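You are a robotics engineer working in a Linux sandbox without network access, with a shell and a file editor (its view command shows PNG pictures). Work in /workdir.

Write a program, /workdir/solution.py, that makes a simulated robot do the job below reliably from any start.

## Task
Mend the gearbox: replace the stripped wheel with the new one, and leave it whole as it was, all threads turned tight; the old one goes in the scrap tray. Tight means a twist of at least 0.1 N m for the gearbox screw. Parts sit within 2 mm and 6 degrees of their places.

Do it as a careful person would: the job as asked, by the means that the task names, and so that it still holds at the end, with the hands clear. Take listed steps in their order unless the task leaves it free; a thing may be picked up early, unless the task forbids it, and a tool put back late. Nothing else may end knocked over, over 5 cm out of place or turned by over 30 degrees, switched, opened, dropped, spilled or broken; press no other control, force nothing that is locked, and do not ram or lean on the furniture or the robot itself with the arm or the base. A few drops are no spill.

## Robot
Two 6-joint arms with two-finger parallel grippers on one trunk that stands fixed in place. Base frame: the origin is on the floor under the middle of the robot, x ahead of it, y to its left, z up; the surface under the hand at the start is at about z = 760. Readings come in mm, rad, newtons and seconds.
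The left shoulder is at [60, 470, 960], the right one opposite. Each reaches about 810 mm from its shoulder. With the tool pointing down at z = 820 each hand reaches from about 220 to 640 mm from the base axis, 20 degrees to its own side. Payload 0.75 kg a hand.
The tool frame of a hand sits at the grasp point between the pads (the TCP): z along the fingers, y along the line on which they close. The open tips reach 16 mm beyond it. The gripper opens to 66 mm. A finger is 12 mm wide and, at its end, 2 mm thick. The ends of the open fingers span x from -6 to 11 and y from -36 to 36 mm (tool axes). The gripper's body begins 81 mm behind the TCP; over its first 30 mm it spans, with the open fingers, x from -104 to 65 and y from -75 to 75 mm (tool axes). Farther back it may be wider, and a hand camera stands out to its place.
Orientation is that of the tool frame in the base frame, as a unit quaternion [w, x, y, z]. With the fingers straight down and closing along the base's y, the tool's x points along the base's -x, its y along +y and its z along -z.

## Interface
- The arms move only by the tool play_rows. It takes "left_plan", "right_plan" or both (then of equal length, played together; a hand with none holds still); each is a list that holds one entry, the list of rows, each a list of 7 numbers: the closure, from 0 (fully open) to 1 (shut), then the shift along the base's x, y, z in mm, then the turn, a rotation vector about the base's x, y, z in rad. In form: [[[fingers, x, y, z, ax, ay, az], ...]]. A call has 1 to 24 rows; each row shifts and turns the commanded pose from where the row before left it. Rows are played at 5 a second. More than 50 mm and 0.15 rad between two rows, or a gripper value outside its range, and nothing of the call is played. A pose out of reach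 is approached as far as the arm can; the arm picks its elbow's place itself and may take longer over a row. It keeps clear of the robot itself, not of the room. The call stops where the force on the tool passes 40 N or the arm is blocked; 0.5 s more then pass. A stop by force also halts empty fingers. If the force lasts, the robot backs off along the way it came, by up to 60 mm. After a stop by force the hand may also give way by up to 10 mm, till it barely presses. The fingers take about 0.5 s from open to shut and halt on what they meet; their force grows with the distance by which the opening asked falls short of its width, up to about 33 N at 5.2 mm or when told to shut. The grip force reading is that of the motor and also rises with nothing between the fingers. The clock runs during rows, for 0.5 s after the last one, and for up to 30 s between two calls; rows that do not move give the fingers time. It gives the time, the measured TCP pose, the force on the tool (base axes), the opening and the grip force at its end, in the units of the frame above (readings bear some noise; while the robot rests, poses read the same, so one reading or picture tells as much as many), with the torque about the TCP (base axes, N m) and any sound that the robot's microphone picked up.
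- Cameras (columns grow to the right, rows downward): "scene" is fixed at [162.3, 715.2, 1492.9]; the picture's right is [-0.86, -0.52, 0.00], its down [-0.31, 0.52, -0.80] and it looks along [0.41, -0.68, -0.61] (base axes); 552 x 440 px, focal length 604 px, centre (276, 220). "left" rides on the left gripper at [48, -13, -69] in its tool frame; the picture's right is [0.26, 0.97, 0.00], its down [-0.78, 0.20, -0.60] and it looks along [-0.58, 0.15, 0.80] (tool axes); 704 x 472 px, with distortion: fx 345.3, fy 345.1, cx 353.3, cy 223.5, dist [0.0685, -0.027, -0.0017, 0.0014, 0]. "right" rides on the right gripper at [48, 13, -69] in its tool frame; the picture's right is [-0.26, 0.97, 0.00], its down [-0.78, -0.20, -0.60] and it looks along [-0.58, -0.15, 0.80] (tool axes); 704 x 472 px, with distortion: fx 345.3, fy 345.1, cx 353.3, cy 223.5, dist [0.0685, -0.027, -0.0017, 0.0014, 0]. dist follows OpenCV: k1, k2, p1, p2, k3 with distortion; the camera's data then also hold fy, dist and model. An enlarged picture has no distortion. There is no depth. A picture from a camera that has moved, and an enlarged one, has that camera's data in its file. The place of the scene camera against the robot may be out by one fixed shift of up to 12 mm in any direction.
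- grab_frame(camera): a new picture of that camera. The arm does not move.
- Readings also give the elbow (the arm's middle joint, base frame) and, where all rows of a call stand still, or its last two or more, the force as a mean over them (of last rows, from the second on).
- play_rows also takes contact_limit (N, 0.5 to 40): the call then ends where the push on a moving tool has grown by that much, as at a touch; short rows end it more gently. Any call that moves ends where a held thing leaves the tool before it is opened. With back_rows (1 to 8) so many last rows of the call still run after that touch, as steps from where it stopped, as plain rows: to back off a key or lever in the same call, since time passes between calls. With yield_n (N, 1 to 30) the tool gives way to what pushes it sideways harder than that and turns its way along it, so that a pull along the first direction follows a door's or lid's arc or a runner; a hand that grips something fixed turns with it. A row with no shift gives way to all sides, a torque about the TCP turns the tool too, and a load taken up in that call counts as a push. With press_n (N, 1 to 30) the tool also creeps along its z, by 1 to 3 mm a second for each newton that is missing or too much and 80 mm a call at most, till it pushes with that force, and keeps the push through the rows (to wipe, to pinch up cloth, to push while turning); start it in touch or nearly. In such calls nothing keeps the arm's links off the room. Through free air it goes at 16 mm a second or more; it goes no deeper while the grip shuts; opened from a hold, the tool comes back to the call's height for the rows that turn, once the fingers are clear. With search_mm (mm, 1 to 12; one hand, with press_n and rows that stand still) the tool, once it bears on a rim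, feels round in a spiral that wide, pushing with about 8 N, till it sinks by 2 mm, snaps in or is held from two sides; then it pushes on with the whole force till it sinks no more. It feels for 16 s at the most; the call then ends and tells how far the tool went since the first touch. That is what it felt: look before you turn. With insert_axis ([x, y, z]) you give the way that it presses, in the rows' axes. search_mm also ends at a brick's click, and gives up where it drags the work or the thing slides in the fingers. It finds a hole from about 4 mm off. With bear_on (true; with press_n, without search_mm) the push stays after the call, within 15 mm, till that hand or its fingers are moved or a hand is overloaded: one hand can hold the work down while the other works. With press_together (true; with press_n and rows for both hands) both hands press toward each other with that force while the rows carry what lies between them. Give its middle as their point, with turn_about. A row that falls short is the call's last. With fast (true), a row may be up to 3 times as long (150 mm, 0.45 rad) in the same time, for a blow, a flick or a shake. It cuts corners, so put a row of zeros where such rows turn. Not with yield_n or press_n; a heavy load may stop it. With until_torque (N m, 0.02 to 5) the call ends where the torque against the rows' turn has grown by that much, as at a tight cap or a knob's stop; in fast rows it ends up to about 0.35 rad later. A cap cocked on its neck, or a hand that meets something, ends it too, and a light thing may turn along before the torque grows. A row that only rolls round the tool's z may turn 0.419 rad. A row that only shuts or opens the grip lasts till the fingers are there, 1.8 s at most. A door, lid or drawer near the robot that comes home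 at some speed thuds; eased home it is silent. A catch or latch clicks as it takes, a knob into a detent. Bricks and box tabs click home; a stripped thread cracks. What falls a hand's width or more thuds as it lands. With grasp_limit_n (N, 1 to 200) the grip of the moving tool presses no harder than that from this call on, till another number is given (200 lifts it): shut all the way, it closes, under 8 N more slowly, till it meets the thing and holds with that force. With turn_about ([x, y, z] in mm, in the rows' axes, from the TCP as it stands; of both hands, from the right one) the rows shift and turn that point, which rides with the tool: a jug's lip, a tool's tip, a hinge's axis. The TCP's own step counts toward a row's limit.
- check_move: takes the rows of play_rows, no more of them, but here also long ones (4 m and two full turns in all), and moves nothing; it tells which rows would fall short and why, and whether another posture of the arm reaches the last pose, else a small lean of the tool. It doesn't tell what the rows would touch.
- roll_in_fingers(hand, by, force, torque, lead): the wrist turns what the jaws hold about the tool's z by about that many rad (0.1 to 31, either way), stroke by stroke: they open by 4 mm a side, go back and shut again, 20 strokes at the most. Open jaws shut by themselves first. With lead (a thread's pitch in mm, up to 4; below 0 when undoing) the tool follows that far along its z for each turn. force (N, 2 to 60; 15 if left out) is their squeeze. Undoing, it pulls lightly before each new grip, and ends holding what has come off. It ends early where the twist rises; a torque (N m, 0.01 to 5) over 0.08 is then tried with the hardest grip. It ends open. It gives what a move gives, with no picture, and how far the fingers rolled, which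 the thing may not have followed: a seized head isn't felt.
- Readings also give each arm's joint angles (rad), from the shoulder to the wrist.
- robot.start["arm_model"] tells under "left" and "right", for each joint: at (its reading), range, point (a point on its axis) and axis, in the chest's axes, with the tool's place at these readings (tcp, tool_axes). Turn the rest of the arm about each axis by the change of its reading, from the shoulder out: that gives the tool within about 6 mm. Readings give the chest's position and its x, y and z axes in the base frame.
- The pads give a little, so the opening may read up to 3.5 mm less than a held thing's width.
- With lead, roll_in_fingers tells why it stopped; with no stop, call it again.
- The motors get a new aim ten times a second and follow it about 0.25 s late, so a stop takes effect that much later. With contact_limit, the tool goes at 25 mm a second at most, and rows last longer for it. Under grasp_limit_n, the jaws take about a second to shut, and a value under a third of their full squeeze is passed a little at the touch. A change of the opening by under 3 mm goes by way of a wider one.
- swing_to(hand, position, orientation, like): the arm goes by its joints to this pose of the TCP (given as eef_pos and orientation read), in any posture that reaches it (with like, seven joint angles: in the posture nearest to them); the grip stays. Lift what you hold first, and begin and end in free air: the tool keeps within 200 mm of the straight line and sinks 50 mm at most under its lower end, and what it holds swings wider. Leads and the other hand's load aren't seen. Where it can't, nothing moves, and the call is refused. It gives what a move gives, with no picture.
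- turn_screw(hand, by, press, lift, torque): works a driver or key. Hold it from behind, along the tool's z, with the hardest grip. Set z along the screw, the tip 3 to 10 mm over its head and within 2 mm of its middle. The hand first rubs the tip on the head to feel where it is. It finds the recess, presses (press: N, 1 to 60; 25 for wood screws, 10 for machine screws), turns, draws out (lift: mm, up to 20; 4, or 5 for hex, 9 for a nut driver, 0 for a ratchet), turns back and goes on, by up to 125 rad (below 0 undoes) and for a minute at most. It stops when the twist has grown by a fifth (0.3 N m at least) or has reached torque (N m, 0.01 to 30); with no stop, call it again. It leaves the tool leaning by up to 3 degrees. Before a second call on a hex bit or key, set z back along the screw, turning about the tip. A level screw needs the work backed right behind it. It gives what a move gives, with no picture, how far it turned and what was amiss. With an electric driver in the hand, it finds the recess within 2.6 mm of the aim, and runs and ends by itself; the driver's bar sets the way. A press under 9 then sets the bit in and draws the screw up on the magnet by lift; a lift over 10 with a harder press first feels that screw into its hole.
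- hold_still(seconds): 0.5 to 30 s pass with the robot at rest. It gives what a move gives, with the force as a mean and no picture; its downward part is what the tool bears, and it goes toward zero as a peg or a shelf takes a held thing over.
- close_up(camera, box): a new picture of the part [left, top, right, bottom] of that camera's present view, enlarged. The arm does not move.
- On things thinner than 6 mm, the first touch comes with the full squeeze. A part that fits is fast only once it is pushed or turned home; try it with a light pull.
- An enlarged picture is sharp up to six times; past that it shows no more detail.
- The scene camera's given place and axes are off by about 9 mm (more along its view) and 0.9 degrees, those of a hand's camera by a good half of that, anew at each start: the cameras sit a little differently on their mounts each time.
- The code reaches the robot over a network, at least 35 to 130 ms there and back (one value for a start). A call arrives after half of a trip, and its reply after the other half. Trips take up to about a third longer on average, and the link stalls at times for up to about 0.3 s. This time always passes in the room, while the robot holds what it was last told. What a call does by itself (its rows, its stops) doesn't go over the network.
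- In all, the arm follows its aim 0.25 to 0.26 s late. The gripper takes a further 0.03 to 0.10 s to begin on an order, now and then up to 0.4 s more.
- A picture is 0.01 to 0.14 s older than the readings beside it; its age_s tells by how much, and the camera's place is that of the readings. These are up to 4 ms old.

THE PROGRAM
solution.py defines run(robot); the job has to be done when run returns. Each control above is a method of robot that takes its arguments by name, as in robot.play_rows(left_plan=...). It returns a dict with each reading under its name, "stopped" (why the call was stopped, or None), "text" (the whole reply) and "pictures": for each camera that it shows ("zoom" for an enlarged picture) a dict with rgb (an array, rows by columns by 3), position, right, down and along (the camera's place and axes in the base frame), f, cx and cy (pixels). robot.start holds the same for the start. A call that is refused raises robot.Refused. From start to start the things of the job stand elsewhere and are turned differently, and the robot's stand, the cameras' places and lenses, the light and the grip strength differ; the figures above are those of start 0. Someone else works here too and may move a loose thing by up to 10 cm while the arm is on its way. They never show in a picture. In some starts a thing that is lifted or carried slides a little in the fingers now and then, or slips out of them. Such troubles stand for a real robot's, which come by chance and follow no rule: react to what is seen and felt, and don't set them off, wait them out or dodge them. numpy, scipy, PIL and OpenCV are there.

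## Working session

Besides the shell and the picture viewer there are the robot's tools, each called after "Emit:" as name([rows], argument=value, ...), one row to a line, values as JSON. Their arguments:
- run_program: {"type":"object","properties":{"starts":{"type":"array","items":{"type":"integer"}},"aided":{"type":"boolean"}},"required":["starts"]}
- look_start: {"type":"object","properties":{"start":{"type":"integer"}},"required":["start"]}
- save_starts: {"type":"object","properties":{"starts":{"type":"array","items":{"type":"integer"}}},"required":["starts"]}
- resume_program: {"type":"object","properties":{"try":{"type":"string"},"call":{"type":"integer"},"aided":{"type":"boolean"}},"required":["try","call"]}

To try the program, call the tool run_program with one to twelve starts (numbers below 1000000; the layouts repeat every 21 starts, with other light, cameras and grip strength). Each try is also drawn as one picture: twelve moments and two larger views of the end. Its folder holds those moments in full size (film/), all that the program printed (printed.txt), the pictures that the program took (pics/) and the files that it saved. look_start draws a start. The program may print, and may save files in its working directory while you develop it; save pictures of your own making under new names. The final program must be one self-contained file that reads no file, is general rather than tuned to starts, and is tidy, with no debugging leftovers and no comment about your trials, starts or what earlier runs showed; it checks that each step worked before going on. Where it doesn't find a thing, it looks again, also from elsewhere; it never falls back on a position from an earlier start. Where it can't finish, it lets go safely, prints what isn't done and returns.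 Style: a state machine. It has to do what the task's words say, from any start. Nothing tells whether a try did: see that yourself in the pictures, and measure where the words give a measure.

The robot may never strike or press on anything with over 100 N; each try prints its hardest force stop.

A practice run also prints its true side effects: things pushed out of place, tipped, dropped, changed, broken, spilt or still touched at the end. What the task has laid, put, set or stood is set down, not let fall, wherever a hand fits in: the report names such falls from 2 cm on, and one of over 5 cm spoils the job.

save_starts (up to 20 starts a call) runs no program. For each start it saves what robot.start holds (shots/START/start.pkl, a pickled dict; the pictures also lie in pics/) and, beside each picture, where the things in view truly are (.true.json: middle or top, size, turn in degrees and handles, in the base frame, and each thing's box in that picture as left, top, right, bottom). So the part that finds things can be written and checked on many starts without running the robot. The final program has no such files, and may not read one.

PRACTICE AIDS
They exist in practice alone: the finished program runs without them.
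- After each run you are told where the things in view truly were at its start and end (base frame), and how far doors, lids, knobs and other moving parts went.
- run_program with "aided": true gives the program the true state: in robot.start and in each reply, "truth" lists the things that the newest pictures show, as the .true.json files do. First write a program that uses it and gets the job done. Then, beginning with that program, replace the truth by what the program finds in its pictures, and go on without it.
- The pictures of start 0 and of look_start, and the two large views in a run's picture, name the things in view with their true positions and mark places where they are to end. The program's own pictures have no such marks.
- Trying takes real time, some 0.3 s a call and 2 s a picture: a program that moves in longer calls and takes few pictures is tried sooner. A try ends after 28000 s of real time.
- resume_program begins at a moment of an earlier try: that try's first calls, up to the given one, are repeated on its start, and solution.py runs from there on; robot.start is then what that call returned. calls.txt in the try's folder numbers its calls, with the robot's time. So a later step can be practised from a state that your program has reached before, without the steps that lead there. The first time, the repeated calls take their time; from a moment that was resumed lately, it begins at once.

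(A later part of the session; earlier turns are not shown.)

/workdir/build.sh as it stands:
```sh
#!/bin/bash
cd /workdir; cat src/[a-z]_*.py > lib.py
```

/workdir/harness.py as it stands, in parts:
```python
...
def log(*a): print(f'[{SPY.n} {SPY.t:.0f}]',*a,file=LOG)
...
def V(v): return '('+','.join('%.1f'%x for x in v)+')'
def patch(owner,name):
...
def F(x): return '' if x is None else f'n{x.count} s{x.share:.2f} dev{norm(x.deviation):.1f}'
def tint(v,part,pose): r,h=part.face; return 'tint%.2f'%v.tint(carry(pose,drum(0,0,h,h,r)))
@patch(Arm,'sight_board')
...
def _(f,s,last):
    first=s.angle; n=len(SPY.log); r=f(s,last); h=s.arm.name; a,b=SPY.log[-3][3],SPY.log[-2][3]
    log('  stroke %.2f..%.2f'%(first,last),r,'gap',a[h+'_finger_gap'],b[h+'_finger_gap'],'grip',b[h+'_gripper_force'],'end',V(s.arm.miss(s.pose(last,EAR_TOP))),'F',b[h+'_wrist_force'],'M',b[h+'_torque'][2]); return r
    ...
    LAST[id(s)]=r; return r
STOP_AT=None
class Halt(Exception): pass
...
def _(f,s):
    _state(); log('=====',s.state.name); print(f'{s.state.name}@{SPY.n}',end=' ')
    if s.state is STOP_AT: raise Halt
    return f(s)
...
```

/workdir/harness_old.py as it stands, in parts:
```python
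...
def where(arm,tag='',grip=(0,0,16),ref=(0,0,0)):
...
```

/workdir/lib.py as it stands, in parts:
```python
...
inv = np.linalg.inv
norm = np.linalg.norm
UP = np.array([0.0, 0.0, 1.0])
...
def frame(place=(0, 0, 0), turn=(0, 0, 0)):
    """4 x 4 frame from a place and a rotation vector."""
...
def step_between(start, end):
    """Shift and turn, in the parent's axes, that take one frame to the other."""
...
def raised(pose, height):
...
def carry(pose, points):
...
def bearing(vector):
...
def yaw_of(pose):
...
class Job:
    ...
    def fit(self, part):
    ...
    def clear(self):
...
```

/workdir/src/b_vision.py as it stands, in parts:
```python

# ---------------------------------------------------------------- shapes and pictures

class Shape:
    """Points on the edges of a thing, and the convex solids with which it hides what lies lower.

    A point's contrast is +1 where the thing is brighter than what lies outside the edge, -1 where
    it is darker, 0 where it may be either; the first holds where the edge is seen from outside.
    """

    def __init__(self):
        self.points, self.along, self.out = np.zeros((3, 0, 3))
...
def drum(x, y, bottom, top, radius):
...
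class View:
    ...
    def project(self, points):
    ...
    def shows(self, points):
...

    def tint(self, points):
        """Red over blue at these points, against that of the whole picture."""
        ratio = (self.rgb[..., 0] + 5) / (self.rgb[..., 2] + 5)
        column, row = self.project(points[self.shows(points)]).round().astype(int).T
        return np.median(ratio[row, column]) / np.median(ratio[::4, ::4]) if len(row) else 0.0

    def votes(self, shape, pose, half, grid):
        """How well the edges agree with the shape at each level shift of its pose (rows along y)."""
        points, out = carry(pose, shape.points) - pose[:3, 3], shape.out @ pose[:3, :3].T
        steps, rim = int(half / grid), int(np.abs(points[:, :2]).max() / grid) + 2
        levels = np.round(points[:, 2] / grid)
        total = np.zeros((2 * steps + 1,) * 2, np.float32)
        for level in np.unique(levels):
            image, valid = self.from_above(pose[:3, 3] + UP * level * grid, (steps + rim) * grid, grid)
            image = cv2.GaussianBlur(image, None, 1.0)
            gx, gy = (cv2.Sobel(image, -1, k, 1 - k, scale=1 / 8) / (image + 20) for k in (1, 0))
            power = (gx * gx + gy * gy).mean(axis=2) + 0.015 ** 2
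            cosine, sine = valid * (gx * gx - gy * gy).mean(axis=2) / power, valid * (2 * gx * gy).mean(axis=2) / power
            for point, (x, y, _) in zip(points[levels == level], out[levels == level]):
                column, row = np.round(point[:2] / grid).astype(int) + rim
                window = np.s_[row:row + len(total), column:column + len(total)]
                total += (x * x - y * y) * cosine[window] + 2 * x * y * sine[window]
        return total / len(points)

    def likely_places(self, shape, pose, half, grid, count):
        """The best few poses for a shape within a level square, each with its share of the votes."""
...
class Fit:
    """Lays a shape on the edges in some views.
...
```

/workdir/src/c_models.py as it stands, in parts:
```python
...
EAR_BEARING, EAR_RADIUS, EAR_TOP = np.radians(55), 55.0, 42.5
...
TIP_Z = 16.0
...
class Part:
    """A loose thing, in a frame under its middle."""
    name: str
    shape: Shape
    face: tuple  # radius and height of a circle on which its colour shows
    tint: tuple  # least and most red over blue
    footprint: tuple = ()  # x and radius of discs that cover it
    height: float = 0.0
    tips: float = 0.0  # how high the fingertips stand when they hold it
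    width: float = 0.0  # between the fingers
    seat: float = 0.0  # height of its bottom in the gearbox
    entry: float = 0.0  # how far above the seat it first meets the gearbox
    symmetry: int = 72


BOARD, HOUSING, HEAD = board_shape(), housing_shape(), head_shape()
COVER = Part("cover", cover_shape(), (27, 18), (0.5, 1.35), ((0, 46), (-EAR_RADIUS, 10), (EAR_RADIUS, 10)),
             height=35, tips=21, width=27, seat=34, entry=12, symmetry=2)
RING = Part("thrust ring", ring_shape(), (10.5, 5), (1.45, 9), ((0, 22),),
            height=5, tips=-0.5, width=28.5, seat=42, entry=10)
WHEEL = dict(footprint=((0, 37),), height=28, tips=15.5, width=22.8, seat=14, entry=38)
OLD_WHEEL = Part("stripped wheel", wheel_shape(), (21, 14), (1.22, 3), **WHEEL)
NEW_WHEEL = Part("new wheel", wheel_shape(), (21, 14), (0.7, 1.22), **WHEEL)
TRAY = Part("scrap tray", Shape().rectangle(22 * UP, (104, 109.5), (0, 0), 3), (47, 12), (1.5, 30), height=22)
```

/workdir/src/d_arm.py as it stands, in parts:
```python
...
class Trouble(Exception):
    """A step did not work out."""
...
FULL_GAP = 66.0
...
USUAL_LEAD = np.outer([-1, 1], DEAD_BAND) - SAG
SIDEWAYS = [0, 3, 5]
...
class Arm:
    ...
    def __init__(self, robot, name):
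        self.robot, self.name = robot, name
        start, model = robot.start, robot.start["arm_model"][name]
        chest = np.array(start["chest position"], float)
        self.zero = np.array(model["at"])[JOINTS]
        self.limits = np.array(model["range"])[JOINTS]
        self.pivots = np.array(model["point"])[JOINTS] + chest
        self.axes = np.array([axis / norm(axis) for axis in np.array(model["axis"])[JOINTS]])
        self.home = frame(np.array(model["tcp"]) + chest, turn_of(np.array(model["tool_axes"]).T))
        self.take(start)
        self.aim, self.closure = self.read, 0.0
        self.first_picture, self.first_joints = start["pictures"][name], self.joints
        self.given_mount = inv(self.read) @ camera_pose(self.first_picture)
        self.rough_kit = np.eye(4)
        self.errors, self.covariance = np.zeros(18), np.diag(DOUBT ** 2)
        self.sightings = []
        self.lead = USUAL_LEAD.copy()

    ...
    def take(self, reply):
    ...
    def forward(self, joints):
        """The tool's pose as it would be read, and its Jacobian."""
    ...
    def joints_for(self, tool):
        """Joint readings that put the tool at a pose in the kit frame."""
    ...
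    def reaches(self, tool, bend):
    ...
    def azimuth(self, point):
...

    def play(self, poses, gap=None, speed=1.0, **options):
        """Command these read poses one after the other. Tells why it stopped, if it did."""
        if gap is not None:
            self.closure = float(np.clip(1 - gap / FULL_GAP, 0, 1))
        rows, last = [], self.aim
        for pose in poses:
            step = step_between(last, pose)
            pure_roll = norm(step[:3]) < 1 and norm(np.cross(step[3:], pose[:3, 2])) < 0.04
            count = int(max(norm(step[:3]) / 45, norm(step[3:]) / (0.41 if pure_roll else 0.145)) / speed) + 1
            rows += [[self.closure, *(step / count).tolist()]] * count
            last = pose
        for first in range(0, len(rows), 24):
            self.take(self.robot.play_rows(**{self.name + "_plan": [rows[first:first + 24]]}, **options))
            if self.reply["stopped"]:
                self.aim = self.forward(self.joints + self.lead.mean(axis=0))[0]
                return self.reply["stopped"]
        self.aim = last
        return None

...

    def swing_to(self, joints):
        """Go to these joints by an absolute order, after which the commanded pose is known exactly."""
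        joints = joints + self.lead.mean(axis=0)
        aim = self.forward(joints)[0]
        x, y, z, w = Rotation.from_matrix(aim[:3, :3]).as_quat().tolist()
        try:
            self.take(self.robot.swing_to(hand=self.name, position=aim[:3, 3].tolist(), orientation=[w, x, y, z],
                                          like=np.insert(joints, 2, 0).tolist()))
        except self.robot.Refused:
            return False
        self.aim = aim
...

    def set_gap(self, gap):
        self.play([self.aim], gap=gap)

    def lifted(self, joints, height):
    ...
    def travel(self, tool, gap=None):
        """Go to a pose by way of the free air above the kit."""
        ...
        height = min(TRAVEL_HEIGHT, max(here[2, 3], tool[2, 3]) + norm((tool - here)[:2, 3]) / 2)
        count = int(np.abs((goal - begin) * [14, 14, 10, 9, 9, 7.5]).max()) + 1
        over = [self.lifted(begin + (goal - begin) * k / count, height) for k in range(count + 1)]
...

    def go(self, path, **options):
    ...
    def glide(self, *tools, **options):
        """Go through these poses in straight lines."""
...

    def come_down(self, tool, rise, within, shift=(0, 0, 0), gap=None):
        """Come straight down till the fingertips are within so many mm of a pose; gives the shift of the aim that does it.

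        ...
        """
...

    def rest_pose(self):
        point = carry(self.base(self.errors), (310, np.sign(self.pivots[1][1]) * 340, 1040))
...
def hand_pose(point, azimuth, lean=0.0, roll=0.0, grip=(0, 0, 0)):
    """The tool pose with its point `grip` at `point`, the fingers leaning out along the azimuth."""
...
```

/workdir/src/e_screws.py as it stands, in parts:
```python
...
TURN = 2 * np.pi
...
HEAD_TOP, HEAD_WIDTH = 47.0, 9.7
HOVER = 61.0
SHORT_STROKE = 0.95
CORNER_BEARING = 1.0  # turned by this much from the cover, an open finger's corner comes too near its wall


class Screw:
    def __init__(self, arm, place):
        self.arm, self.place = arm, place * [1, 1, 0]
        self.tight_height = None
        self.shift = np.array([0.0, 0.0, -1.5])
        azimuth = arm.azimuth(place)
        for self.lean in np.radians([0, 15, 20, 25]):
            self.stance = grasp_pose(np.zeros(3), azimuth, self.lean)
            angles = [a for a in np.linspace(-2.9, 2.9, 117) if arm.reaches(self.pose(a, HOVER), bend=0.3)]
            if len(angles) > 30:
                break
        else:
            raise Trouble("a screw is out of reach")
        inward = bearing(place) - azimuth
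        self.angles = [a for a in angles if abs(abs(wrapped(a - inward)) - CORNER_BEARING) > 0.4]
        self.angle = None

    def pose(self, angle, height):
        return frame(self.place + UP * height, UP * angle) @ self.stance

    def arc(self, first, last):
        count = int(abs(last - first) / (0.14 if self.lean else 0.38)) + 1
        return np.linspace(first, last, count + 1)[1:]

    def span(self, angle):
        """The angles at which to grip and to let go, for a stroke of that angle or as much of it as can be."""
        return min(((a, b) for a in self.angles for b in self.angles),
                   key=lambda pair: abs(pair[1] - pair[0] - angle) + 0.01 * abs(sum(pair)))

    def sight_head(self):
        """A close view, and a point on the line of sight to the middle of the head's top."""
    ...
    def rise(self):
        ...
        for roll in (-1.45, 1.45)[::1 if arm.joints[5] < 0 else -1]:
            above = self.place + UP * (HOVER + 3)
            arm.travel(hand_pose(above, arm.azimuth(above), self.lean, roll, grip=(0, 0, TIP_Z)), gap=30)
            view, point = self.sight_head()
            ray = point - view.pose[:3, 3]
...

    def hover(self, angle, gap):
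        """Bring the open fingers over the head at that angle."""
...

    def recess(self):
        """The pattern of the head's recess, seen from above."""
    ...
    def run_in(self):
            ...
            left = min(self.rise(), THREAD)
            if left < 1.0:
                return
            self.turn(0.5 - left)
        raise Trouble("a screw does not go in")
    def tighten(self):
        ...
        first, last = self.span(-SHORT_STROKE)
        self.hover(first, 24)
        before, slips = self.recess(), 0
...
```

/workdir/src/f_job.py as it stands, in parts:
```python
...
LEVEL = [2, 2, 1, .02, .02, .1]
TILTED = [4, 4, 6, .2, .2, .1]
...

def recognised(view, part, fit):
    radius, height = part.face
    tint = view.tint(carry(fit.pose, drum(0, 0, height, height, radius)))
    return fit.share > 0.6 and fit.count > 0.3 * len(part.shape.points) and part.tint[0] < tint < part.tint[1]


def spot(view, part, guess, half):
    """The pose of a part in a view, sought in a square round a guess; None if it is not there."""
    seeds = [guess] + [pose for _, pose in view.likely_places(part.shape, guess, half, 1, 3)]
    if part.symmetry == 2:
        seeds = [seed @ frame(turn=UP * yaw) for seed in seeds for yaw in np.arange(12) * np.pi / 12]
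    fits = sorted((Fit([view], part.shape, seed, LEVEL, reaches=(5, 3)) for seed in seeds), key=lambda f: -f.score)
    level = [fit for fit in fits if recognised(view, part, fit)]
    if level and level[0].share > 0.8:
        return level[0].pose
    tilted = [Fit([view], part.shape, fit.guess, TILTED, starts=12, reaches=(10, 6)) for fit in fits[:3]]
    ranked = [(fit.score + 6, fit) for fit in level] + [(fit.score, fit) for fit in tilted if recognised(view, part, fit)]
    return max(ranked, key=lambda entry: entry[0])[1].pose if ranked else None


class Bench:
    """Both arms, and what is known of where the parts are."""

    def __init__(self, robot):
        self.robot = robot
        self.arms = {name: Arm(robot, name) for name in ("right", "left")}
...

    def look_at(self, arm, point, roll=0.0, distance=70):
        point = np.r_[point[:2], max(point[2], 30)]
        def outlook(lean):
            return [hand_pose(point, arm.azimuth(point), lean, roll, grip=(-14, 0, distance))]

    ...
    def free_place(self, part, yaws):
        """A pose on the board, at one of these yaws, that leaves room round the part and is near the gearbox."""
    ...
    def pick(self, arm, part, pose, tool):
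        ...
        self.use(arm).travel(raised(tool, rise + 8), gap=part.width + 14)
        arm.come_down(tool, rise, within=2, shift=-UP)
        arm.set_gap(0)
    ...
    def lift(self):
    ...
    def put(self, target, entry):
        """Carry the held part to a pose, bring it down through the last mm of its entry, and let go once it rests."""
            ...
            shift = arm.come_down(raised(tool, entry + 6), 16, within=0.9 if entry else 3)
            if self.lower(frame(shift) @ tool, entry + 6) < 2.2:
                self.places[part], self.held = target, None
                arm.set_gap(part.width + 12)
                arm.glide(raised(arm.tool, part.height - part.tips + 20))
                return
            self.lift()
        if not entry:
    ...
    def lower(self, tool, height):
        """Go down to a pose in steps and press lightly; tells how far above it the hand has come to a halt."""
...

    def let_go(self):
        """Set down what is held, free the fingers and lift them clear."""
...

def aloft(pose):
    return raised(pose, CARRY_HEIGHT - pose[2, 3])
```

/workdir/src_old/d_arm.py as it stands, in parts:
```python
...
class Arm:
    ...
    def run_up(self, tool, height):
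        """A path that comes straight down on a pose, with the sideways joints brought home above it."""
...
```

View /workdir/v/m.png

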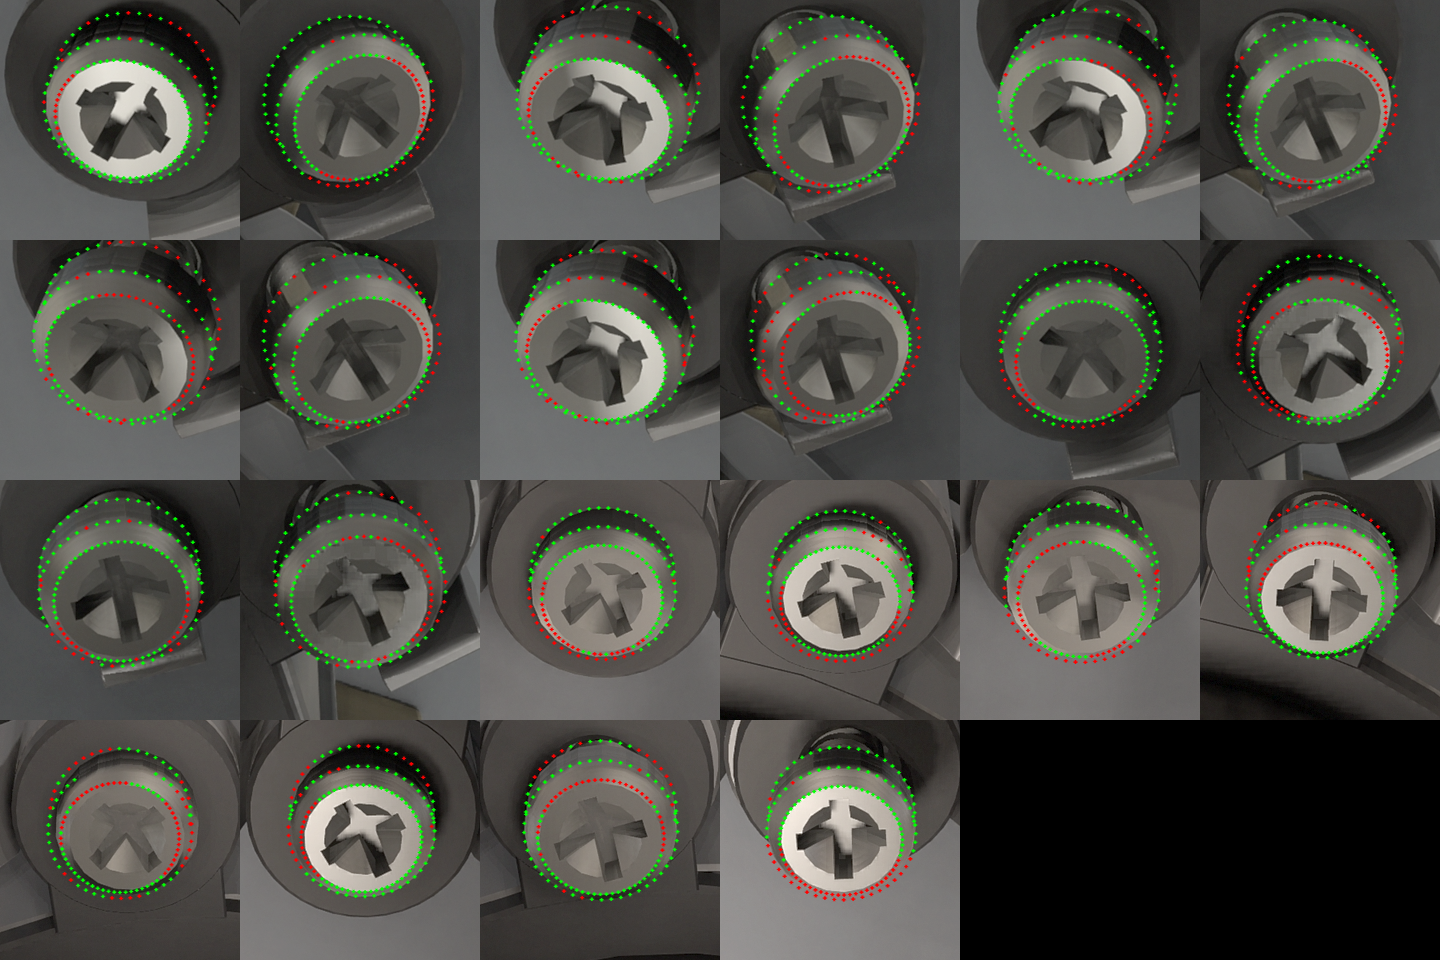

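```bash
cd /workdir; python3 - <<'E'
p='src/b_vision.py'; s=open(p).read()
a=s.index("    def tint(self"); b=s.index("    def votes(self")
s=s[:a]+'''    def colour(self, points):
        """The name of the colour at these points; most of the picture is grey and serves as the standard."""
        column, row = self.project(points[self.shows(points)]).round().astype(int).T
        if not len(row):
            return None
        here, all_over = (np.median(-np.diff(np.log(rgb.reshape(-1, 3) + 5)), axis=0)
                          for rgb in (self.rgb[row, column], self.rgb[::4, ::4]))
        return min(COLOURS, key=lambda name: norm(here - all_over - COLOURS[name]))

'''+s[b:]
s=s.replace('''class Shape:''','''COLOURS = {"grey": (0, 0), "tan": (0.21, 0.37), "brass": (0.22, 0.8), "red": (0.85, 0)}  # log R/G and log G/B


class Shape:''',1).replace("shapes and pictures\n\nCOL","shapes and pictures\n\nCOL")
open(p,'w').write(s)

p='src/c_models.py'; s=open(p).read()
s=s.replace("    tint: tuple  # least and most red over blue\n","    colour: str\n")
s=s.replace("(0.5, 1.35)",'"grey"').replace("(1.45, 9)",'"brass"').replace("(1.22, 3)",'"tan"').replace("(0.7, 1.22)",'"grey"').replace("(1.5, 30)",'"red"')
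open(p,'w').write(s)

p='src/d_arm.py'; s=open(p).read()
a=s.index("    def play(self"); b=s.index("    def swing_to(self")
s=s[:a]+'''    def play(self, steps, gap=None):
        """Command read poses, and finger gaps given as plain numbers, one after the other. Tells why it stopped, if it did."""
        rows, last = [], self.aim
        self.opening = self.opening if gap is None else gap
        for step in steps:
            self.opening, pose = (step, last) if np.isscalar(step) else (self.opening, step)
            way = step_between(last, pose)
            count = int(max(norm(way[:3]) / 45, norm(way[3:]) / 0.42, norm(np.cross(way[3:], pose[:3, 2])) / 0.14)) + 1
            rows += [[float(np.clip(1 - self.opening / FULL_GAP, 0, 1)), *(way / count).tolist()]] * count
            last = pose
        for first in range(0, len(rows), 24):
            batch = rows[first:first + 24]
            fast = any(norm(row[4:]) > 0.148 for row in batch)
            self.take(self.robot.play_rows(**{self.name + "_plan": [batch]}, fast=fast))
            if self.reply["stopped"]:
                self.aim = self.forward(self.joints + self.lead.mean(axis=0))[0]
                return self.reply["stopped"]
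        self.aim = last
        return None

    def trace(self, path, gap=None, learn=0.0, slack=0.0):
        """Move along a path of joints; each joint's command leads it by what its friction takes."""
        commands, here, last_way = [], self.joints, np.zeros(6)
        middle, half = self.lead.mean(axis=0), (self.lead[1] - self.lead[0]) / 2
        driven = np.ptp([here] + [joints for joints in path if not np.isscalar(joints)], axis=0) >= slack
        for joints in path:
            if np.isscalar(joints):
                commands.append(joints)
                continue
            way = np.clip((joints - here) / 0.005, -1, 1) * driven
            way = np.where((np.abs(way) < 1) & (way * last_way >= 0) & last_way.any(), last_way, way)
            if np.abs(way - last_way).max() > 0.9:
                commands.append(self.forward(here + middle + 0.8 * half * way)[0])
            commands.append(self.forward(joints + middle + half * way)[0])
            here, last_way = joints, way
        stopped = self.play(commands, gap)
        if learn and not stopped and here[2] > 0.4:
            miss = np.clip(here - self.joints, -0.01, 0.01) * (np.abs(last_way) == 1)
            self.lead += learn * miss * (0.8 + 0.2 * np.outer([-1, 1], last_way))
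            self.lead = np.clip(self.lead, USUAL_LEAD - 0.015, USUAL_LEAD + 0.015)
        return stopped

'''+s[b:]
s=s.replace("self.aim, self.closure = self.read, 0.0","self.aim, self.opening = self.read, FULL_GAP")
s=s.replace("        self.play([self.aim], gap=gap)\n","        self.play([gap])\n")
s=s.replace("[14, 14, 10, 9, 9, 7.5]","[14, 14, 10, 9, 9, 3]")
a=s.index("    def come_down(self"); b=s.index("    def rest_pose(self")
s=s[:a]+'''    def run_up(self, tool, rise):
        """A path that comes straight down on a pose; the sideways joints come home above it, always from one side."""
        goal, above = self.joints_for(tool), self.joints_for(raised(tool, rise))
        above[SIDEWAYS] = goal[SIDEWAYS]
        aside = above.copy()
        aside[SIDEWAYS] -= 0.012
        return [aside, above, goal]

    def come_down(self, tool, rise, within):
        """Come down till the fingertips are within so many mm of a pose; gives the shift of the aim that does it."""
        shift, back_up = np.zeros(3), []
        for _ in range(6):
            self.go(back_up + self.run_up(frame(shift) @ tool, rise))
            miss = self.miss(tool)
            if norm(miss[:2]) < within and abs(miss[2]) < 1.5:
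                return shift
            if miss[2] < -7:
                break
            shift += 0.6 * np.clip(miss, -3, 3)
            back_up = [self.joints_for(raised(self.tool, rise))]
        raise Trouble(f"the {self.name} hand does not get down to its place")

'''+s[b:]
open(p,'w').write(s)

p='src/e_screws.py'; s=open(p).read()
a=s.index("CORNER_BEARING = "); b=s.index("    def sight_head(self")
s=s[:a]+'''

class Screw:
    def __init__(self, arm, place):
        self.arm, self.place, self.azimuth = arm, place * [1, 1, 0], arm.azimuth(place)
        self.tight_height = None
        self.shift = np.array([0.0, 0.0, -2.5])
        self.angle = None
        for self.lean in np.radians(np.arange(0, 13, 1.0)):
            if arm.reaches(self.pose(0, HOVER), bend=0.42):
                break
        else:
            raise Trouble("a screw is out of reach")
        self.angles = [a for a in np.linspace(-2.9, 2.9, 117) if arm.reaches(self.pose(a, HOVER), bend=0.2)]
        # The open fingers have room only where they stand along the cover's wall.
        self.landings = [a for a in self.angles if abs(np.sin(self.azimuth + a - bearing(place))) < 0.48]

    def pose(self, angle, height):
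        """The tool round the head at a roll angle, with its fingertips at that height."""
        return hand_pose(self.place + UP * (height + 5), self.azimuth, self.lean, angle, grip=(2.5, 0, TIP_Z - 5))

    def span(self, angle):
        """The angles at which to grip and to let go, for a stroke of that angle or as much of it as can be."""
        return min(((first, last) for first in self.landings for last in self.angles),
                   key=lambda pair: abs(pair[1] - pair[0] - angle) + 0.01 * abs(sum(pair)))

'''+s[b:]
s=s.replace('''            above = self.place + UP * (HOVER + 3)
            arm.travel(hand_pose(above, arm.azimuth(above), self.lean, roll, grip=(0, 0, TIP_Z)), gap=30)
''','''            arm.travel(self.pose(roll, HOVER + 3), gap=30)
''')
a=s.index("    def hover(self"); b=s.index("    def recess(self")
s=s[:a]+'''    def hover(self, angle):
        """Bring the open fingers over the head at that angle."""
        arm = self.arm
        if self.angle is None:
            arm.travel(self.pose(angle, HOVER), gap=24)
        else:
            back = [arm.joints_for(self.pose(a, HOVER)) for a in arc(self.angle, angle)]
            arm.go([14, arm.joints_for(raised(arm.tool, 8)), arm.joints_for(raised(arm.tool, 18)), *back, 24])
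        arm.swing_to(arm.joints)
        self.angle = angle

    def land(self):
        """Come down wide round the head, then narrow the fingers and stand them on the cover's ear."""
        arm, target = self.arm, self.pose(self.angle, EAR_TOP)
        for _ in range(5):
            aim = frame(self.shift) @ target
            path = arm.run_up(raised(aim, 6), 14)
            arm.go(path + path[-1:] + [14.5, arm.joints_for(aim)], gap=21)
            miss = arm.miss(target)
            if abs(miss[2]) < 5:
                self.shift[:2] += 0.35 * np.clip(miss[:2], -2, 2)
            if norm(miss[:2]) < 2.2 and -2 < miss[2] < 1.5:
                return
            if -5 < miss[2] < -2:
                self.shift[2] = max(self.shift[2] - 1, -5)
            arm.glide(raised(arm.tool, 18))
        raise Trouble("the fingers do not get down round a screw's head")

    def stroke(self, last):
        """From the hover: grip the head and turn it to that angle. Tells whether the fingers stayed on it."""
        arm, first = self.arm, self.angle
        self.land()
        arm.set_gap(0)
        if abs(arm.gap - HEAD_WIDTH) > 1.8:
            raise Trouble("the fingers missed a screw's head")
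        held = inv(self.pose(first, 0)) @ arm.tool
        arm.glide(*[self.pose(a, (a - first) / TURN - 1) @ held for a in arc(first, last)], slack=0.03)
        self.angle = last
        return arm.gap > HEAD_WIDTH - 1.8

    def turn(self, turns):
        """Turn by so many turns, outward if above 0."""
        left = turns * TURN
        while abs(left) > 0.6:
            first, last = self.span(left)
            self.hover(first)
            self.stroke(last)
            left -= last - first
        self.hover(self.angle)

'''+s[b:]
s=s.replace("self.hover(first, 24)","self.hover(first)")
s=s.replace('''

class Screw:''','''

def arc(first, last):
    return np.linspace(first, last, int(abs(last - first) / 0.4) + 2)[1:]


class Screw:''')
s=s.replace("SHORT_STROKE = 0.95\n\n\n\n","SHORT_STROKE = 0.95\n\n\n")
s=s.replace("            if left < 1.0:\n                return\n            self.turn(0.5 - left)","            if left < 1.0:\n                return\n            self.turn(0.6 - left)")
open(p,'w').write(s)

p='src/f_job.py'; s=open(p).read()
a=s.index("def recognised("); b=s.index("class Bench:")
s=s[:a]+'''def recognised(view, part, fit):
    radius, height = part.face
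    x, y = fit.pose[:2, 3]
    return (fit.share > 0.6 and fit.count > 0.3 * len(part.shape.points) and -160 < x < 185 and abs(y) < 420
            and view.colour(carry(fit.pose, drum(0, 0, height, height, radius))) == part.colour)


def spot(view, part, guess, half):
    """The pose of a part in a view, sought in a square round a guess; None if it is not there."""
    def merit(fit):
        return fit.score - 10 * abs(np.sin(yaw_of(fit.pose) - yaw_of(guess)))

    seeds = [guess] + [pose for _, pose in view.likely_places(part.shape, guess, half, 1, 3)]
    if part.symmetry == 2:
        seeds = [seed @ frame(turn=UP * yaw) for seed in seeds for yaw in np.arange(12) * np.pi / 12]
    fits = sorted((Fit([view], part.shape, seed, LEVEL, reaches=(5, 3)) for seed in seeds), key=merit, reverse=True)
    level = [fit for fit in fits if recognised(view, part, fit)]
    if level and level[0].share > 0.8:
        return level[0].pose
    tilted = [Fit([view], part.shape, fit.guess, TILTED, starts=12, reaches=(10, 6)) for fit in fits[:3]]
    ranked = [(merit(fit) + 6, fit) for fit in level] + [(merit(fit), fit) for fit in tilted if recognised(view, part, fit)]
    return max(ranked, key=lambda entry: entry[0])[1].pose if ranked else None


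'''+s[b:]
s=s.replace("roll=0.0, distance=70):","roll=0.0, distance=76):").replace("grip=(-14, 0, distance))]","grip=(34 - distance / 2, 0, distance))]")
s=s.replace("arm.come_down(tool, rise, within=2, shift=-UP)","arm.come_down(tool, rise, within=2)")
s=s.replace("entry + 6) < 2.2:","entry + 6) < (2.2 if entry else 5):")
s=s.replace('''                self.places[part], self.held = target, None
                arm.set_gap(part.width + 12)
                arm.glide(raised(arm.tool, part.height - part.tips + 20))
                return
''','''                return self.release()
''')
a=s.index("    def let_go(self"); b=s.index("def aloft(")
s=s[:a]+'''    def release(self):
        arm, (part, in_hand) = self.at_work, self.held
        self.places[part], self.held = arm.tool @ in_hand, None
        arm.set_gap(part.width + 12)
        arm.glide(raised(arm.tool, part.height - part.tips + 20))

    def let_go(self):
        """Set down what is held, free the fingers and lift them clear."""
        arm = self.at_work
        for way in (self.set_aside, self.set_down):
            if self.held is not None and abs(arm.gap - self.held[0].width) < 3:
                try:
                    way(arm, *self.held)
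                except Trouble as trouble:
                    print(f"setting down: {trouble}")
        if self.held is not None:
            part, in_hand = self.held
            self.places[part], self.held = frame((arm.tool @ in_hand)[:3, 3] * [1, 1, 0]), None
        if arm is not None:
            arm.trace([min(max(arm.gap + 5, 14), FULL_GAP), arm.joints_for(raised(arm.tool, 30))])

    def set_aside(self, arm, part, in_hand):
        yaw = yaw_of(arm.tool @ in_hand)
        self.lift()
        self.put(frame(self.places[TRAY][:3, 3], UP * yaw) if part is OLD_WHEEL else self.free_place(part, [yaw]), 0)

    def set_down(self, arm, part, in_hand):
        height = (arm.tool @ in_hand)[2, 3]
        self.lower(raised(arm.tool, -height), height)
        self.release()


'''+s[b:]
open(p,'w').write(s)

p='harness.py'; s=open(p).read()
s=s.replace("return 'tint%.2f'%v.tint(carry(pose,drum(0,0,h,h,r)))","return v.colour(carry(pose,drum(0,0,h,h,r)))")
s=s.replace("a,b=SPY.log[-3][3],SPY.log[-2][3]","a,b=SPY.log[-2][3],SPY.log[-1][3]")
s=s.replace("LAST={}","""@patch(Screw,'land')
def _(f,s):
    n=SPY.n; a=s.arm
    try: f(s)
    finally: log('   land x%d'%(SPY.n-n),'miss',V(a.miss(s.pose(s.angle,EAR_TOP))),'shift',V(s.shift),'F',a.reply[a.name+'_wrist_force'],'gap',a.gap,'bend %.2f'%a.joints[2])
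LAST={}""")
s=s.replace("    if s.state is STOP_AT: raise Halt","    if s.state is STOP_AT or sum(s.failures.values())>=MAX_FAIL: raise Halt").replace("STOP_AT=None","STOP_AT=None; MAX_FAIL=4")
s=s.replace("log('=====',s.state.name); print(f'{s.state.name}@{SPY.n}',end=' ')","log('=====',s.state.name); print(f'{s.state.value[:0]}{list(State).index(s.state)}@{SPY.n}',end=' ')")
open(p,'w').write(s)
E
./build.sh; cat src/e_screws.py | sed -n 1,60p; python3 -c "import harness"
```

```text
# ---------------------------------------------------------------- a screw, turned between the fingertips

TURN = 2 * np.pi
THREAD = 6.0  # mm that a screw travels from tight to free, one a turn
HEAD_TOP, HEAD_WIDTH = 47.0, 9.7
HOVER = 61.0
SHORT_STROKE = 0.95


def arc(first, last):
    return np.linspace(first, last, int(abs(last - first) / 0.4) + 2)[1:]


class Screw:
    def __init__(self, arm, place):
        self.arm, self.place, self.azimuth = arm, place * [1, 1, 0], arm.azimuth(place)
        self.tight_height = None
        self.shift = np.array([0.0, 0.0, -2.5])
        self.angle = None
        for self.lean in np.radians(np.arange(0, 13, 1.0)):
            if arm.reaches(self.pose(0, HOVER), bend=0.42):
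                break
        else:
            raise Trouble("a screw is out of reach")
        self.angles = [a for a in np.linspace(-2.9, 2.9, 117) if arm.reaches(self.pose(a, HOVER), bend=0.2)]
        # The open fingers have room only where they stand along the cover's wall.
        self.landings = [a for a in self.angles if abs(np.sin(self.azimuth + a - bearing(place))) < 0.48]

    def pose(self, angle, height):
        """The tool round the head at a roll angle, with its fingertips at that height."""
        return hand_pose(self.place + UP * (height + 5), self.azimuth, self.lean, angle, grip=(2.5, 0, TIP_Z - 5))

    def span(self, angle):
        """The angles at which to grip and to let go, for a stroke of that angle or as much of it as can be."""
        return min(((first, last) for first in self.landings for last in self.angles),
                   key=lambda pair: abs(pair[1] - pair[0] - angle) + 0.01 * abs(sum(pair)))

    def sight_head(self):
        """A close view, and a point on the line of sight to the middle of the head's top."""
        guess = frame(self.place + UP * (HEAD_TOP + THREAD / 2))
        view = self.arm.look_closely(guess[:3, 3], 150)
        votes, head = view.likely_places(HEAD, guess, 7, 0.15, 1)[0]
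        if votes < 0.25:
            raise Trouble("a screw's head is not to be seen")
        return view, head[:3, 3]

    def rise(self):
        """Find the head from two sides; tells how far it stands above where it was tight."""
        arm, across, total = self.arm, [], 0
        for roll in (-1.45, 1.45)[::1 if arm.joints[5] < 0 else -1]:
            arm.travel(self.pose(roll, HOVER + 3), gap=30)
            view, point = self.sight_head()
            ray = point - view.pose[:3, 3]
            across.append(np.eye(3) - np.outer(ray, ray) / (ray @ ray))
            total = total + across[-1] @ point
        top = np.linalg.solve(sum(across), total)
        if max(norm(plane @ (top - point)) for plane in across[1:]) > 1.5 or not -2 < top[2] - HEAD_TOP < THREAD + 4:
            raise Trouble("two views of a screw disagree")
```

```bash
cd /workdir; sed -i 's/grip=(34 - distance \/ 2, 0, distance)/grip=(18 - 0.3 * distance, 0, distance)/' src/f_job.py; ./build.sh; cat > dv.sh <<'E'
#!/bin/bash
# dv.sh run_start pattern-to-drop
cut -c1-${W:-175} /workdir/runs/$1/dev.txt | grep -v 'board .* True' | grep -Ev "${2:-zzzz}"
E
chmod +x dv.sh
```

```text
(no output)
```

Emit:
run_program(starts=[0,2,16,26,35,39], aided=true)

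```text
start 0: the program ran to its end; ended at 1019 s after 574 calls; force stops 0; side effects: none; picture: runs/036_start0/film.png
truly, at the start (base frame, mm): wheel middle [479.0, 178.0, 786.0], turned 69.0 degrees; gearbox cover middle [405.0, -10.0, 824.0], turned -125.0 degrees; gearbox screw middle [437.0, 35.0, 812.0], turned -90.0 degrees; gearbox screw middle [374.0, -55.0, 812.0], turned -90.0 degrees; scrap top [500.0, -280.0, 776.0], turned -90.0 degrees; yellow stubby screwdriver middle [375.0, -261.0, 820.0], turned 96.0 degrees; spare wiper motor middle [423.0, -69.0, 802.0], turned -90.0 degrees; gearbox kit board middle [445.0, -30.0, 784.0], turned -90.0 degrees; scrap tray middle [500.0, -280.0, 785.0], turned -90.0 degrees; red motor switch middle [638.0, -260.0, 878.0], turned to 12.0 degrees (shut -12.0, open 12.0); black switch box middle [638.0, -260.0, 865.0], turned -90.0 degrees
truly, at the end (base frame, mm): gearbox cover middle [406.0, -10.0, 824.0], turned -126.0 degrees; gearbox screw middle [438.0, 35.0, 812.0], turned 13.0 degrees; gearbox screw middle [374.0, -54.0, 811.0], turned -14.0 degrees; stripped wheel middle [497.0, -281.0, 790.0], turned -58.0 degrees; scrap top [500.0, -280.0, 776.0], turned -90.0 degrees; yellow stubby screwdriver middle [375.0, -261.0, 820.0], turned 96.0 degrees; scrap tray middle [500.0, -280.0, 785.0], turned -90.0 degrees; red motor switch middle [638.0, -260.0, 878.0], turned to 12.0 degrees (shut -12.0, open 12.0); spare wiper motor middle [423.0, -69.0, 802.0], turned -91.0 degrees; black switch box middle [638.0, -260.0, 865.0], turned -90.0 degrees; red supply lead middle [650.0, -400.0, 861.0]; black test lead middle [669.0, -493.0, 871.0]; gearbox kit board middle [445.0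, -30.0, 784.0], turned -90.0 degrees
truly, parts that move: red motor switch turns from -12 (shut) to 12 (open) degrees: 12 at the start, 12 to 12 on the way, 12 at the end; yellow pointer turns from 0 (shut) to 140 (open) degrees: 97 at the start, 97 to 97 on the way, 97 at the end
0@0 1@40 2@181 3@202 4@223 5@251 6@283 7@309 8@335 9@571 [574] The gearbox is mended.
[574] END t 1018 cpu 69

start 2: the program ran to its end; ended at 284 s after 137 calls; force stops 0; side effects: none; picture: runs/036_start2/film.png
truly, at the start (base frame, mm): wheel middle [447.0, 164.0, 786.0], turned 82.0 degrees; gearbox cover middle [455.0, -60.0, 824.0], turned -125.0 degrees; gearbox screw middle [487.0, -15.0, 812.0], turned -90.0 degrees; gearbox screw middle [424.0, -105.0, 812.0], turned -90.0 degrees; scrap top [550.0, -330.0, 776.0], turned -90.0 degrees; yellow stubby screwdriver middle [425.0, -311.0, 820.0], turned 96.0 degrees; spare wiper motor middle [473.0, -119.0, 802.0], turned -90.0 degrees; scrap tray middle [550.0, -330.0, 785.0], turned -90.0 degrees; gearbox kit board middle [495.0, -80.0, 784.0], turned -90.0 degrees; red motor switch middle [688.0, -310.0, 878.0], turned to 12.0 degrees (shut -12.0, open 12.0); black switch box middle [688.0, -310.0, 865.0], turned -90.0 degrees; red supply lead middle [700.0, -450.0, 861.0]; red battery lead middle [743.0, -150.0, 880.0]
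truly, at the end (base frame, mm): wheel middle [447.0, 164.0, 786.0], turned 82.0 degrees; gearbox cover middle [453.0, -59.0, 824.0], turned -124.0 degrees; gearbox screw middle [557.0, 2.0, 776.0], turned -32.0 degrees; gearbox screw middle [422.0, -105.0, 812.0], turned -89.0 degrees; scrap top [550.0, -330.0, 776.0], turned -90.0 degrees; gearbox kit board middle [495.0, -80.0, 784.0], turned -90.0 degrees; spare wiper motor middle [472.0, -119.0, 802.0], turned -89.0 degrees; red battery lead middle [743.0, -150.0, 880.0]; yellow stubby screwdriver middle [425.0, -311.0, 820.0], turned 96.0 degrees; scrap tray middle [550.0, -330.0, 785.0], turned -90.0 degrees; black switch box middle [688.0, -310.0, 865.0], turned -90.0 degrees; red motor switch middle [688.0, -310.0, 878.0], turned to 12.0 degrees (shut -12.0, open 12.0); gearbox leaflet middle [766.0, 210.0, 893.0], turned -98.0 degrees; red crocodile clip middle [809.0, -178.0, 963.0], turned -85.0 degrees; lead battery middle [843.0, -181.0, 908.0], turned -85.0 degrees; grey usb cable middle [890.0, -111.0, 801.0]
truly, parts that move: red motor switch turns from -12 (shut) to 12 (open) degrees: 12 at the start, 12 to 12 on the way, 12 at the end
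0@0 1@40 [85] undo the screws: the fingers do not get down round a screw's head
1@86 [122] undo the screws: the fingers do not get down round a screw's head
1@123 [129] undo the screws: a screw's head is not to be seen
1@130 [136] undo the screws: a screw's head is not to be seen
1@137 [137] END t 284 cpu 36

start 16: the program ran to its end; ended at 792 s after 397 calls; force stops 0; side effects: none; picture: runs/036_start16/film.png
truly, at the start (base frame, mm): wheel middle [451.0, 425.0, 786.0], turned -140.0 degrees; gearbox cover middle [405.0, 140.0, 824.0], turned -125.0 degrees; gearbox screw middle [437.0, 185.0, 812.0], turned -90.0 degrees; gearbox screw middle [374.0, 95.0, 812.0], turned -90.0 degrees; scrap top [500.0, -130.0, 776.0], turned -90.0 degrees; yellow stubby screwdriver middle [375.0, -111.0, 820.0], turned 96.0 degrees; spare wiper motor middle [423.0, 81.0, 802.0], turned -90.0 degrees; gearbox kit board middle [445.0, 120.0, 784.0], turned -90.0 degrees; scrap tray middle [500.0, -130.0, 785.0], turned -90.0 degrees; red motor switch middle [638.0, -111.0, 878.0], turned to 12.0 degrees (shut -12.0, open 12.0); black switch box middle [638.0, -110.0, 865.0], turned -90.0 degrees; red battery lead middle [693.0, 50.0, 880.0]; red supply lead middle [650.0, -250.0, 861.0]; gearbox leaflet middle [715.0, 413.0, 893.0], turned -97.0 degrees; red crocodile clip middle [759.0, 22.0, 963.0], turned -85.0 degrees; black battery lead middle [751.0, -127.0, 895.0]
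truly, at the end (base frame, mm): wheel middle [451.0, 424.0, 786.0], turned -140.0 degrees; gearbox cover middle [403.0, 138.0, 824.0], turned -124.0 degrees; gearbox screw middle [434.0, 183.0, 818.0], turned 65.0 degrees; gearbox screw middle [371.0, 95.0, 818.0], turned 116.0 degrees; scrap top [500.0, -131.0, 776.0], turned -90.0 degrees; spare wiper motor middle [423.0, 79.0, 802.0], turned -89.0 degrees; gearbox kit board middle [445.0, 119.0, 784.0], turned -90.0 degrees; yellow stubby screwdriver middle [375.0, -112.0, 820.0], turned 96.0 degrees; scrap tray middle [500.0, -131.0, 785.0], turned -90.0 degrees; red battery lead middle [693.0, 50.0, 880.0]; red motor switch middle [638.0, -111.0, 878.0], turned to 12.0 degrees (shut -12.0, open 12.0); black switch box middle [638.0, -110.0, 865.0], turned -90.0 degrees; red crocodile clip middle [759.0, 22.0, 963.0], turned -85.0 degrees; red supply lead middle [650.0, -250.0, 861.0]; black test lead middle [669.0, -344.0, 871.0]; lead battery middle [793.0, 19.0, 908.0], turned -85.0 degrees
truly, parts that move: red motor switch turns from -12 (shut) to 12 (open) degrees: 12 at the start, 12 to 12 on the way, 12 at the end; yellow pointer turns from 0 (shut) to 140 (open) degrees: 97 at the start, 97 to 97 on the way, 97 at the end
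0@0 1@40 [239] undo the screws: a screw does not come out
1@240 [345] undo the screws: a screw does not come out
1@346 [389] undo the screws: the fingers do not get down round a screw's head
1@390 [396] undo the screws: two views of a screw disagree
1@397 [397] END t 792 cpu 42

start 26: the program ran to its end; ended at 739 s after 410 calls; force stops 0; side effects: none; picture: runs/036_start26/film.png
truly, at the start (base frame, mm): wheel middle [568.0, 354.0, 783.0], turned -16.0 degrees; gearbox cover middle [455.0, 40.0, 824.0], turned -125.0 degrees; gearbox screw middle [487.0, 85.0, 812.0], turned -90.0 degrees; gearbox screw middle [424.0, -5.0, 812.0], turned -90.0 degrees; scrap top [550.0, -230.0, 776.0], turned -90.0 degrees; yellow stubby screwdriver middle [425.0, -211.0, 820.0], turned 96.0 degrees; spare wiper motor middle [473.0, -19.0, 802.0], turned -90.0 degrees; gearbox kit board middle [495.0, 20.0, 784.0], turned -90.0 degrees; scrap tray middle [550.0, -230.0, 785.0], turned -90.0 degrees; red motor switch middle [688.0, -211.0, 878.0], turned to 12.0 degrees (shut -12.0, open 12.0); black switch box middle [688.0, -210.0, 865.0], turned -90.0 degrees
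truly, at the end (base frame, mm): wheel middle [453.0, 41.0, 800.0], turned -49.0 degrees; brass thrust ring middle [453.0, 41.0, 817.0], turned -116.0 degrees; gearbox cover middle [422.0, 168.0, 789.0], turned -125.0 degrees; gearbox screw middle [453.0, 212.0, 779.0], turned 5.0 degrees; gearbox screw middle [389.0, 123.0, 779.0], turned 54.0 degrees; stripped wheel middle [554.0, -231.0, 790.0], turned -50.0 degrees; scrap top [550.0, -230.0, 776.0], turned -90.0 degrees; spare wiper motor middle [472.0, -18.0, 802.0], turned -89.0 degrees; gearbox kit board middle [495.0, 20.0, 784.0], turned -90.0 degrees; yellow stubby screwdriver middle [425.0, -212.0, 820.0], turned 96.0 degrees; scrap tray middle [550.0, -230.0, 785.0], turned -90.0 degrees; red battery lead middle [743.0, -50.0, 880.0]; black switch box middle [688.0, -210.0, 865.0], turned -90.0 degrees; red motor switch middle [688.0, -211.0, 878.0], turned to 12.0 degrees (shut -12.0, open 12.0); red crocodile clip middle [809.0, -78.0, 963.0], turned -85.0 degrees; gearbox leaflet middle [754.0, 316.0, 893.0], turned -93.0 degrees
truly, parts that move: red motor switch turns from -12 (shut) to 12 (open) degrees: 12 at the start, 12 to 12 on the way, 12 at the end; yellow pointer turns from 0 (shut) to 140 (open) degrees: 97 at the start, 97 to 97 on the way, 97 at the end
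0@0 1@43 2@179 3@201 4@222 5@253 6@285 [333] fit the thrust ring: the thrust ring does not go down to its place
6@344 7@371 [381] fit the cover: the fingers missed the cover
7@382 [394] fit the cover: the fingers missed the cover
7@395 [409] fit the cover: the fingers missed the cover
7@410 [410] END t 739 cpu 72

start 35: the program ran to its end; ended at 789 s after 458 calls; force stops 0; side effects: none; picture: runs/036_start35/film.png
truly, at the start (base frame, mm): wheel middle [599.0, 168.0, 786.0], turned 65.0 degrees; gearbox cover middle [455.0, 90.0, 824.0], turned -125.0 degrees; gearbox screw middle [487.0, 135.0, 812.0], turned -90.0 degrees; gearbox screw middle [424.0, 45.0, 812.0], turned -90.0 degrees; scrap top [550.0, -180.0, 776.0], turned -90.0 degrees; yellow stubby screwdriver middle [425.0, -161.0, 820.0], turned 96.0 degrees; spare wiper motor middle [473.0, 31.0, 802.0], turned -90.0 degrees; scrap tray middle [550.0, -180.0, 785.0], turned -90.0 degrees; gearbox kit board middle [495.0, 70.0, 784.0], turned -90.0 degrees; red motor switch middle [688.0, -161.0, 878.0], turned to 12.0 degrees (shut -12.0, open 12.0); black switch box middle [688.0, -160.0, 865.0], turned -90.0 degrees; red supply lead middle [700.0, -300.0, 861.0]
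truly, at the end (base frame, mm): wheel middle [454.0, 90.0, 800.0], turned 48.0 degrees; brass thrust ring middle [455.0, 90.0, 817.0], turned -120.0 degrees; gearbox cover middle [423.0, 220.0, 789.0], turned -125.0 degrees; gearbox screw middle [391.0, 176.0, 779.0], turned 55.0 degrees; stripped wheel middle [552.0, -181.0, 790.0], turned -56.0 degrees; scrap top [550.0, -180.0, 776.0], turned -90.0 degrees; spare wiper motor middle [472.0, 31.0, 802.0], turned -90.0 degrees; gearbox kit board middle [495.0, 70.0, 784.0], turned -90.0 degrees; yellow stubby screwdriver middle [425.0, -162.0, 820.0], turned 96.0 degrees; scrap tray middle [550.0, -180.0, 785.0], turned -90.0 degrees; red battery lead middle [743.0, 0.0, 880.0]; black switch box middle [688.0, -160.0, 865.0], turned -90.0 degrees; red motor switch middle [688.0, -161.0, 878.0], turned to 12.0 degrees (shut -12.0, open 12.0); driver kit board middle [605.0, 70.0, 544.0], turned -90.0 degrees; lead battery middle [843.0, -31.0, 908.0], turned -85.0 degrees; gearbox leaflet middle [776.0, 367.0, 893.0], turned -88.0 degrees
truly, parts that move: red motor switch turns from -12 (shut) to 12 (open) degrees: 12 at the start, 12 to 12 on the way, 12 at the end
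0@0 1@40 2@184 3@205 4@228 5@256 6@288 [329] fit the thrust ring: the thrust ring does not go down to its place
[337] setting down: the thrust ring does not go down to its place
6@349 [395] fit the thrust ring: the left hand does not get down to its place
6@405 7@433 [444] fit the cover: the fingers missed the cover
7@445 [457] fit the cover: the fingers missed the cover
7@458 [458] END t 789 cpu 70

start 39: the program ran to its end; ended at 1084 s after 606 calls; force stops 0; side effects: none; picture: runs/036_start39/film.png
truly, at the start (base frame, mm): wheel middle [340.0, 209.0, 786.0], turned -9.0 degrees; gearbox cover middle [405.0, 90.0, 824.0], turned -125.0 degrees; gearbox screw middle [437.0, 135.0, 812.0], turned -90.0 degrees; gearbox screw middle [374.0, 45.0, 812.0], turned -90.0 degrees; scrap top [500.0, -180.0, 776.0], turned -90.0 degrees; yellow stubby screwdriver middle [375.0, -161.0, 820.0], turned 96.0 degrees; spare wiper motor middle [423.0, 31.0, 802.0], turned -90.0 degrees; gearbox kit board middle [445.0, 70.0, 784.0], turned -90.0 degrees; scrap tray middle [500.0, -180.0, 785.0], turned -90.0 degrees; red motor switch middle [638.0, -161.0, 878.0], turned to 12.0 degrees (shut -12.0, open 12.0); black switch box middle [638.0, -160.0, 865.0], turned -90.0 degrees; red battery lead middle [693.0, 0.0, 880.0]
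truly, at the end (base frame, mm): gearbox cover middle [406.0, 90.0, 824.0], turned -126.0 degrees; gearbox screw middle [437.0, 136.0, 812.0], turned -23.0 degrees; gearbox screw middle [374.0, 46.0, 812.0], turned 36.0 degrees; stripped wheel middle [501.0, -183.0, 790.0], turned -58.0 degrees; scrap top [500.0, -180.0, 776.0], turned -90.0 degrees; yellow stubby screwdriver middle [375.0, -162.0, 820.0], turned 96.0 degrees; scrap tray middle [500.0, -180.0, 785.0], turned -90.0 degrees; red supply lead middle [650.0, -300.0, 861.0]; gearbox kit board middle [445.0, 70.0, 784.0], turned -90.0 degrees; black test lead middle [669.0, -394.0, 871.0]; spare wiper motor middle [423.0, 32.0, 802.0], turned -91.0 degrees; red motor switch middle [638.0, -161.0, 878.0], turned to 12.0 degrees (shut -12.0, open 12.0); black switch box middle [638.0, -160.0, 865.0], turned -90.0 degrees; gearbox leaflet middle [713.0, 383.0, 893.0], turned -93.0 degrees
truly, parts that move: red motor switch turns from -12 (shut) to 12 (open) degrees: 12 at the start, 12 to 12 on the way, 12 at the end
0@0 1@46 2@207 3@228 4@250 5@277 6@310 7@335 8@361 9@603 [606] The gearbox is mended.
[606] END t 1084 cpu 73
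```

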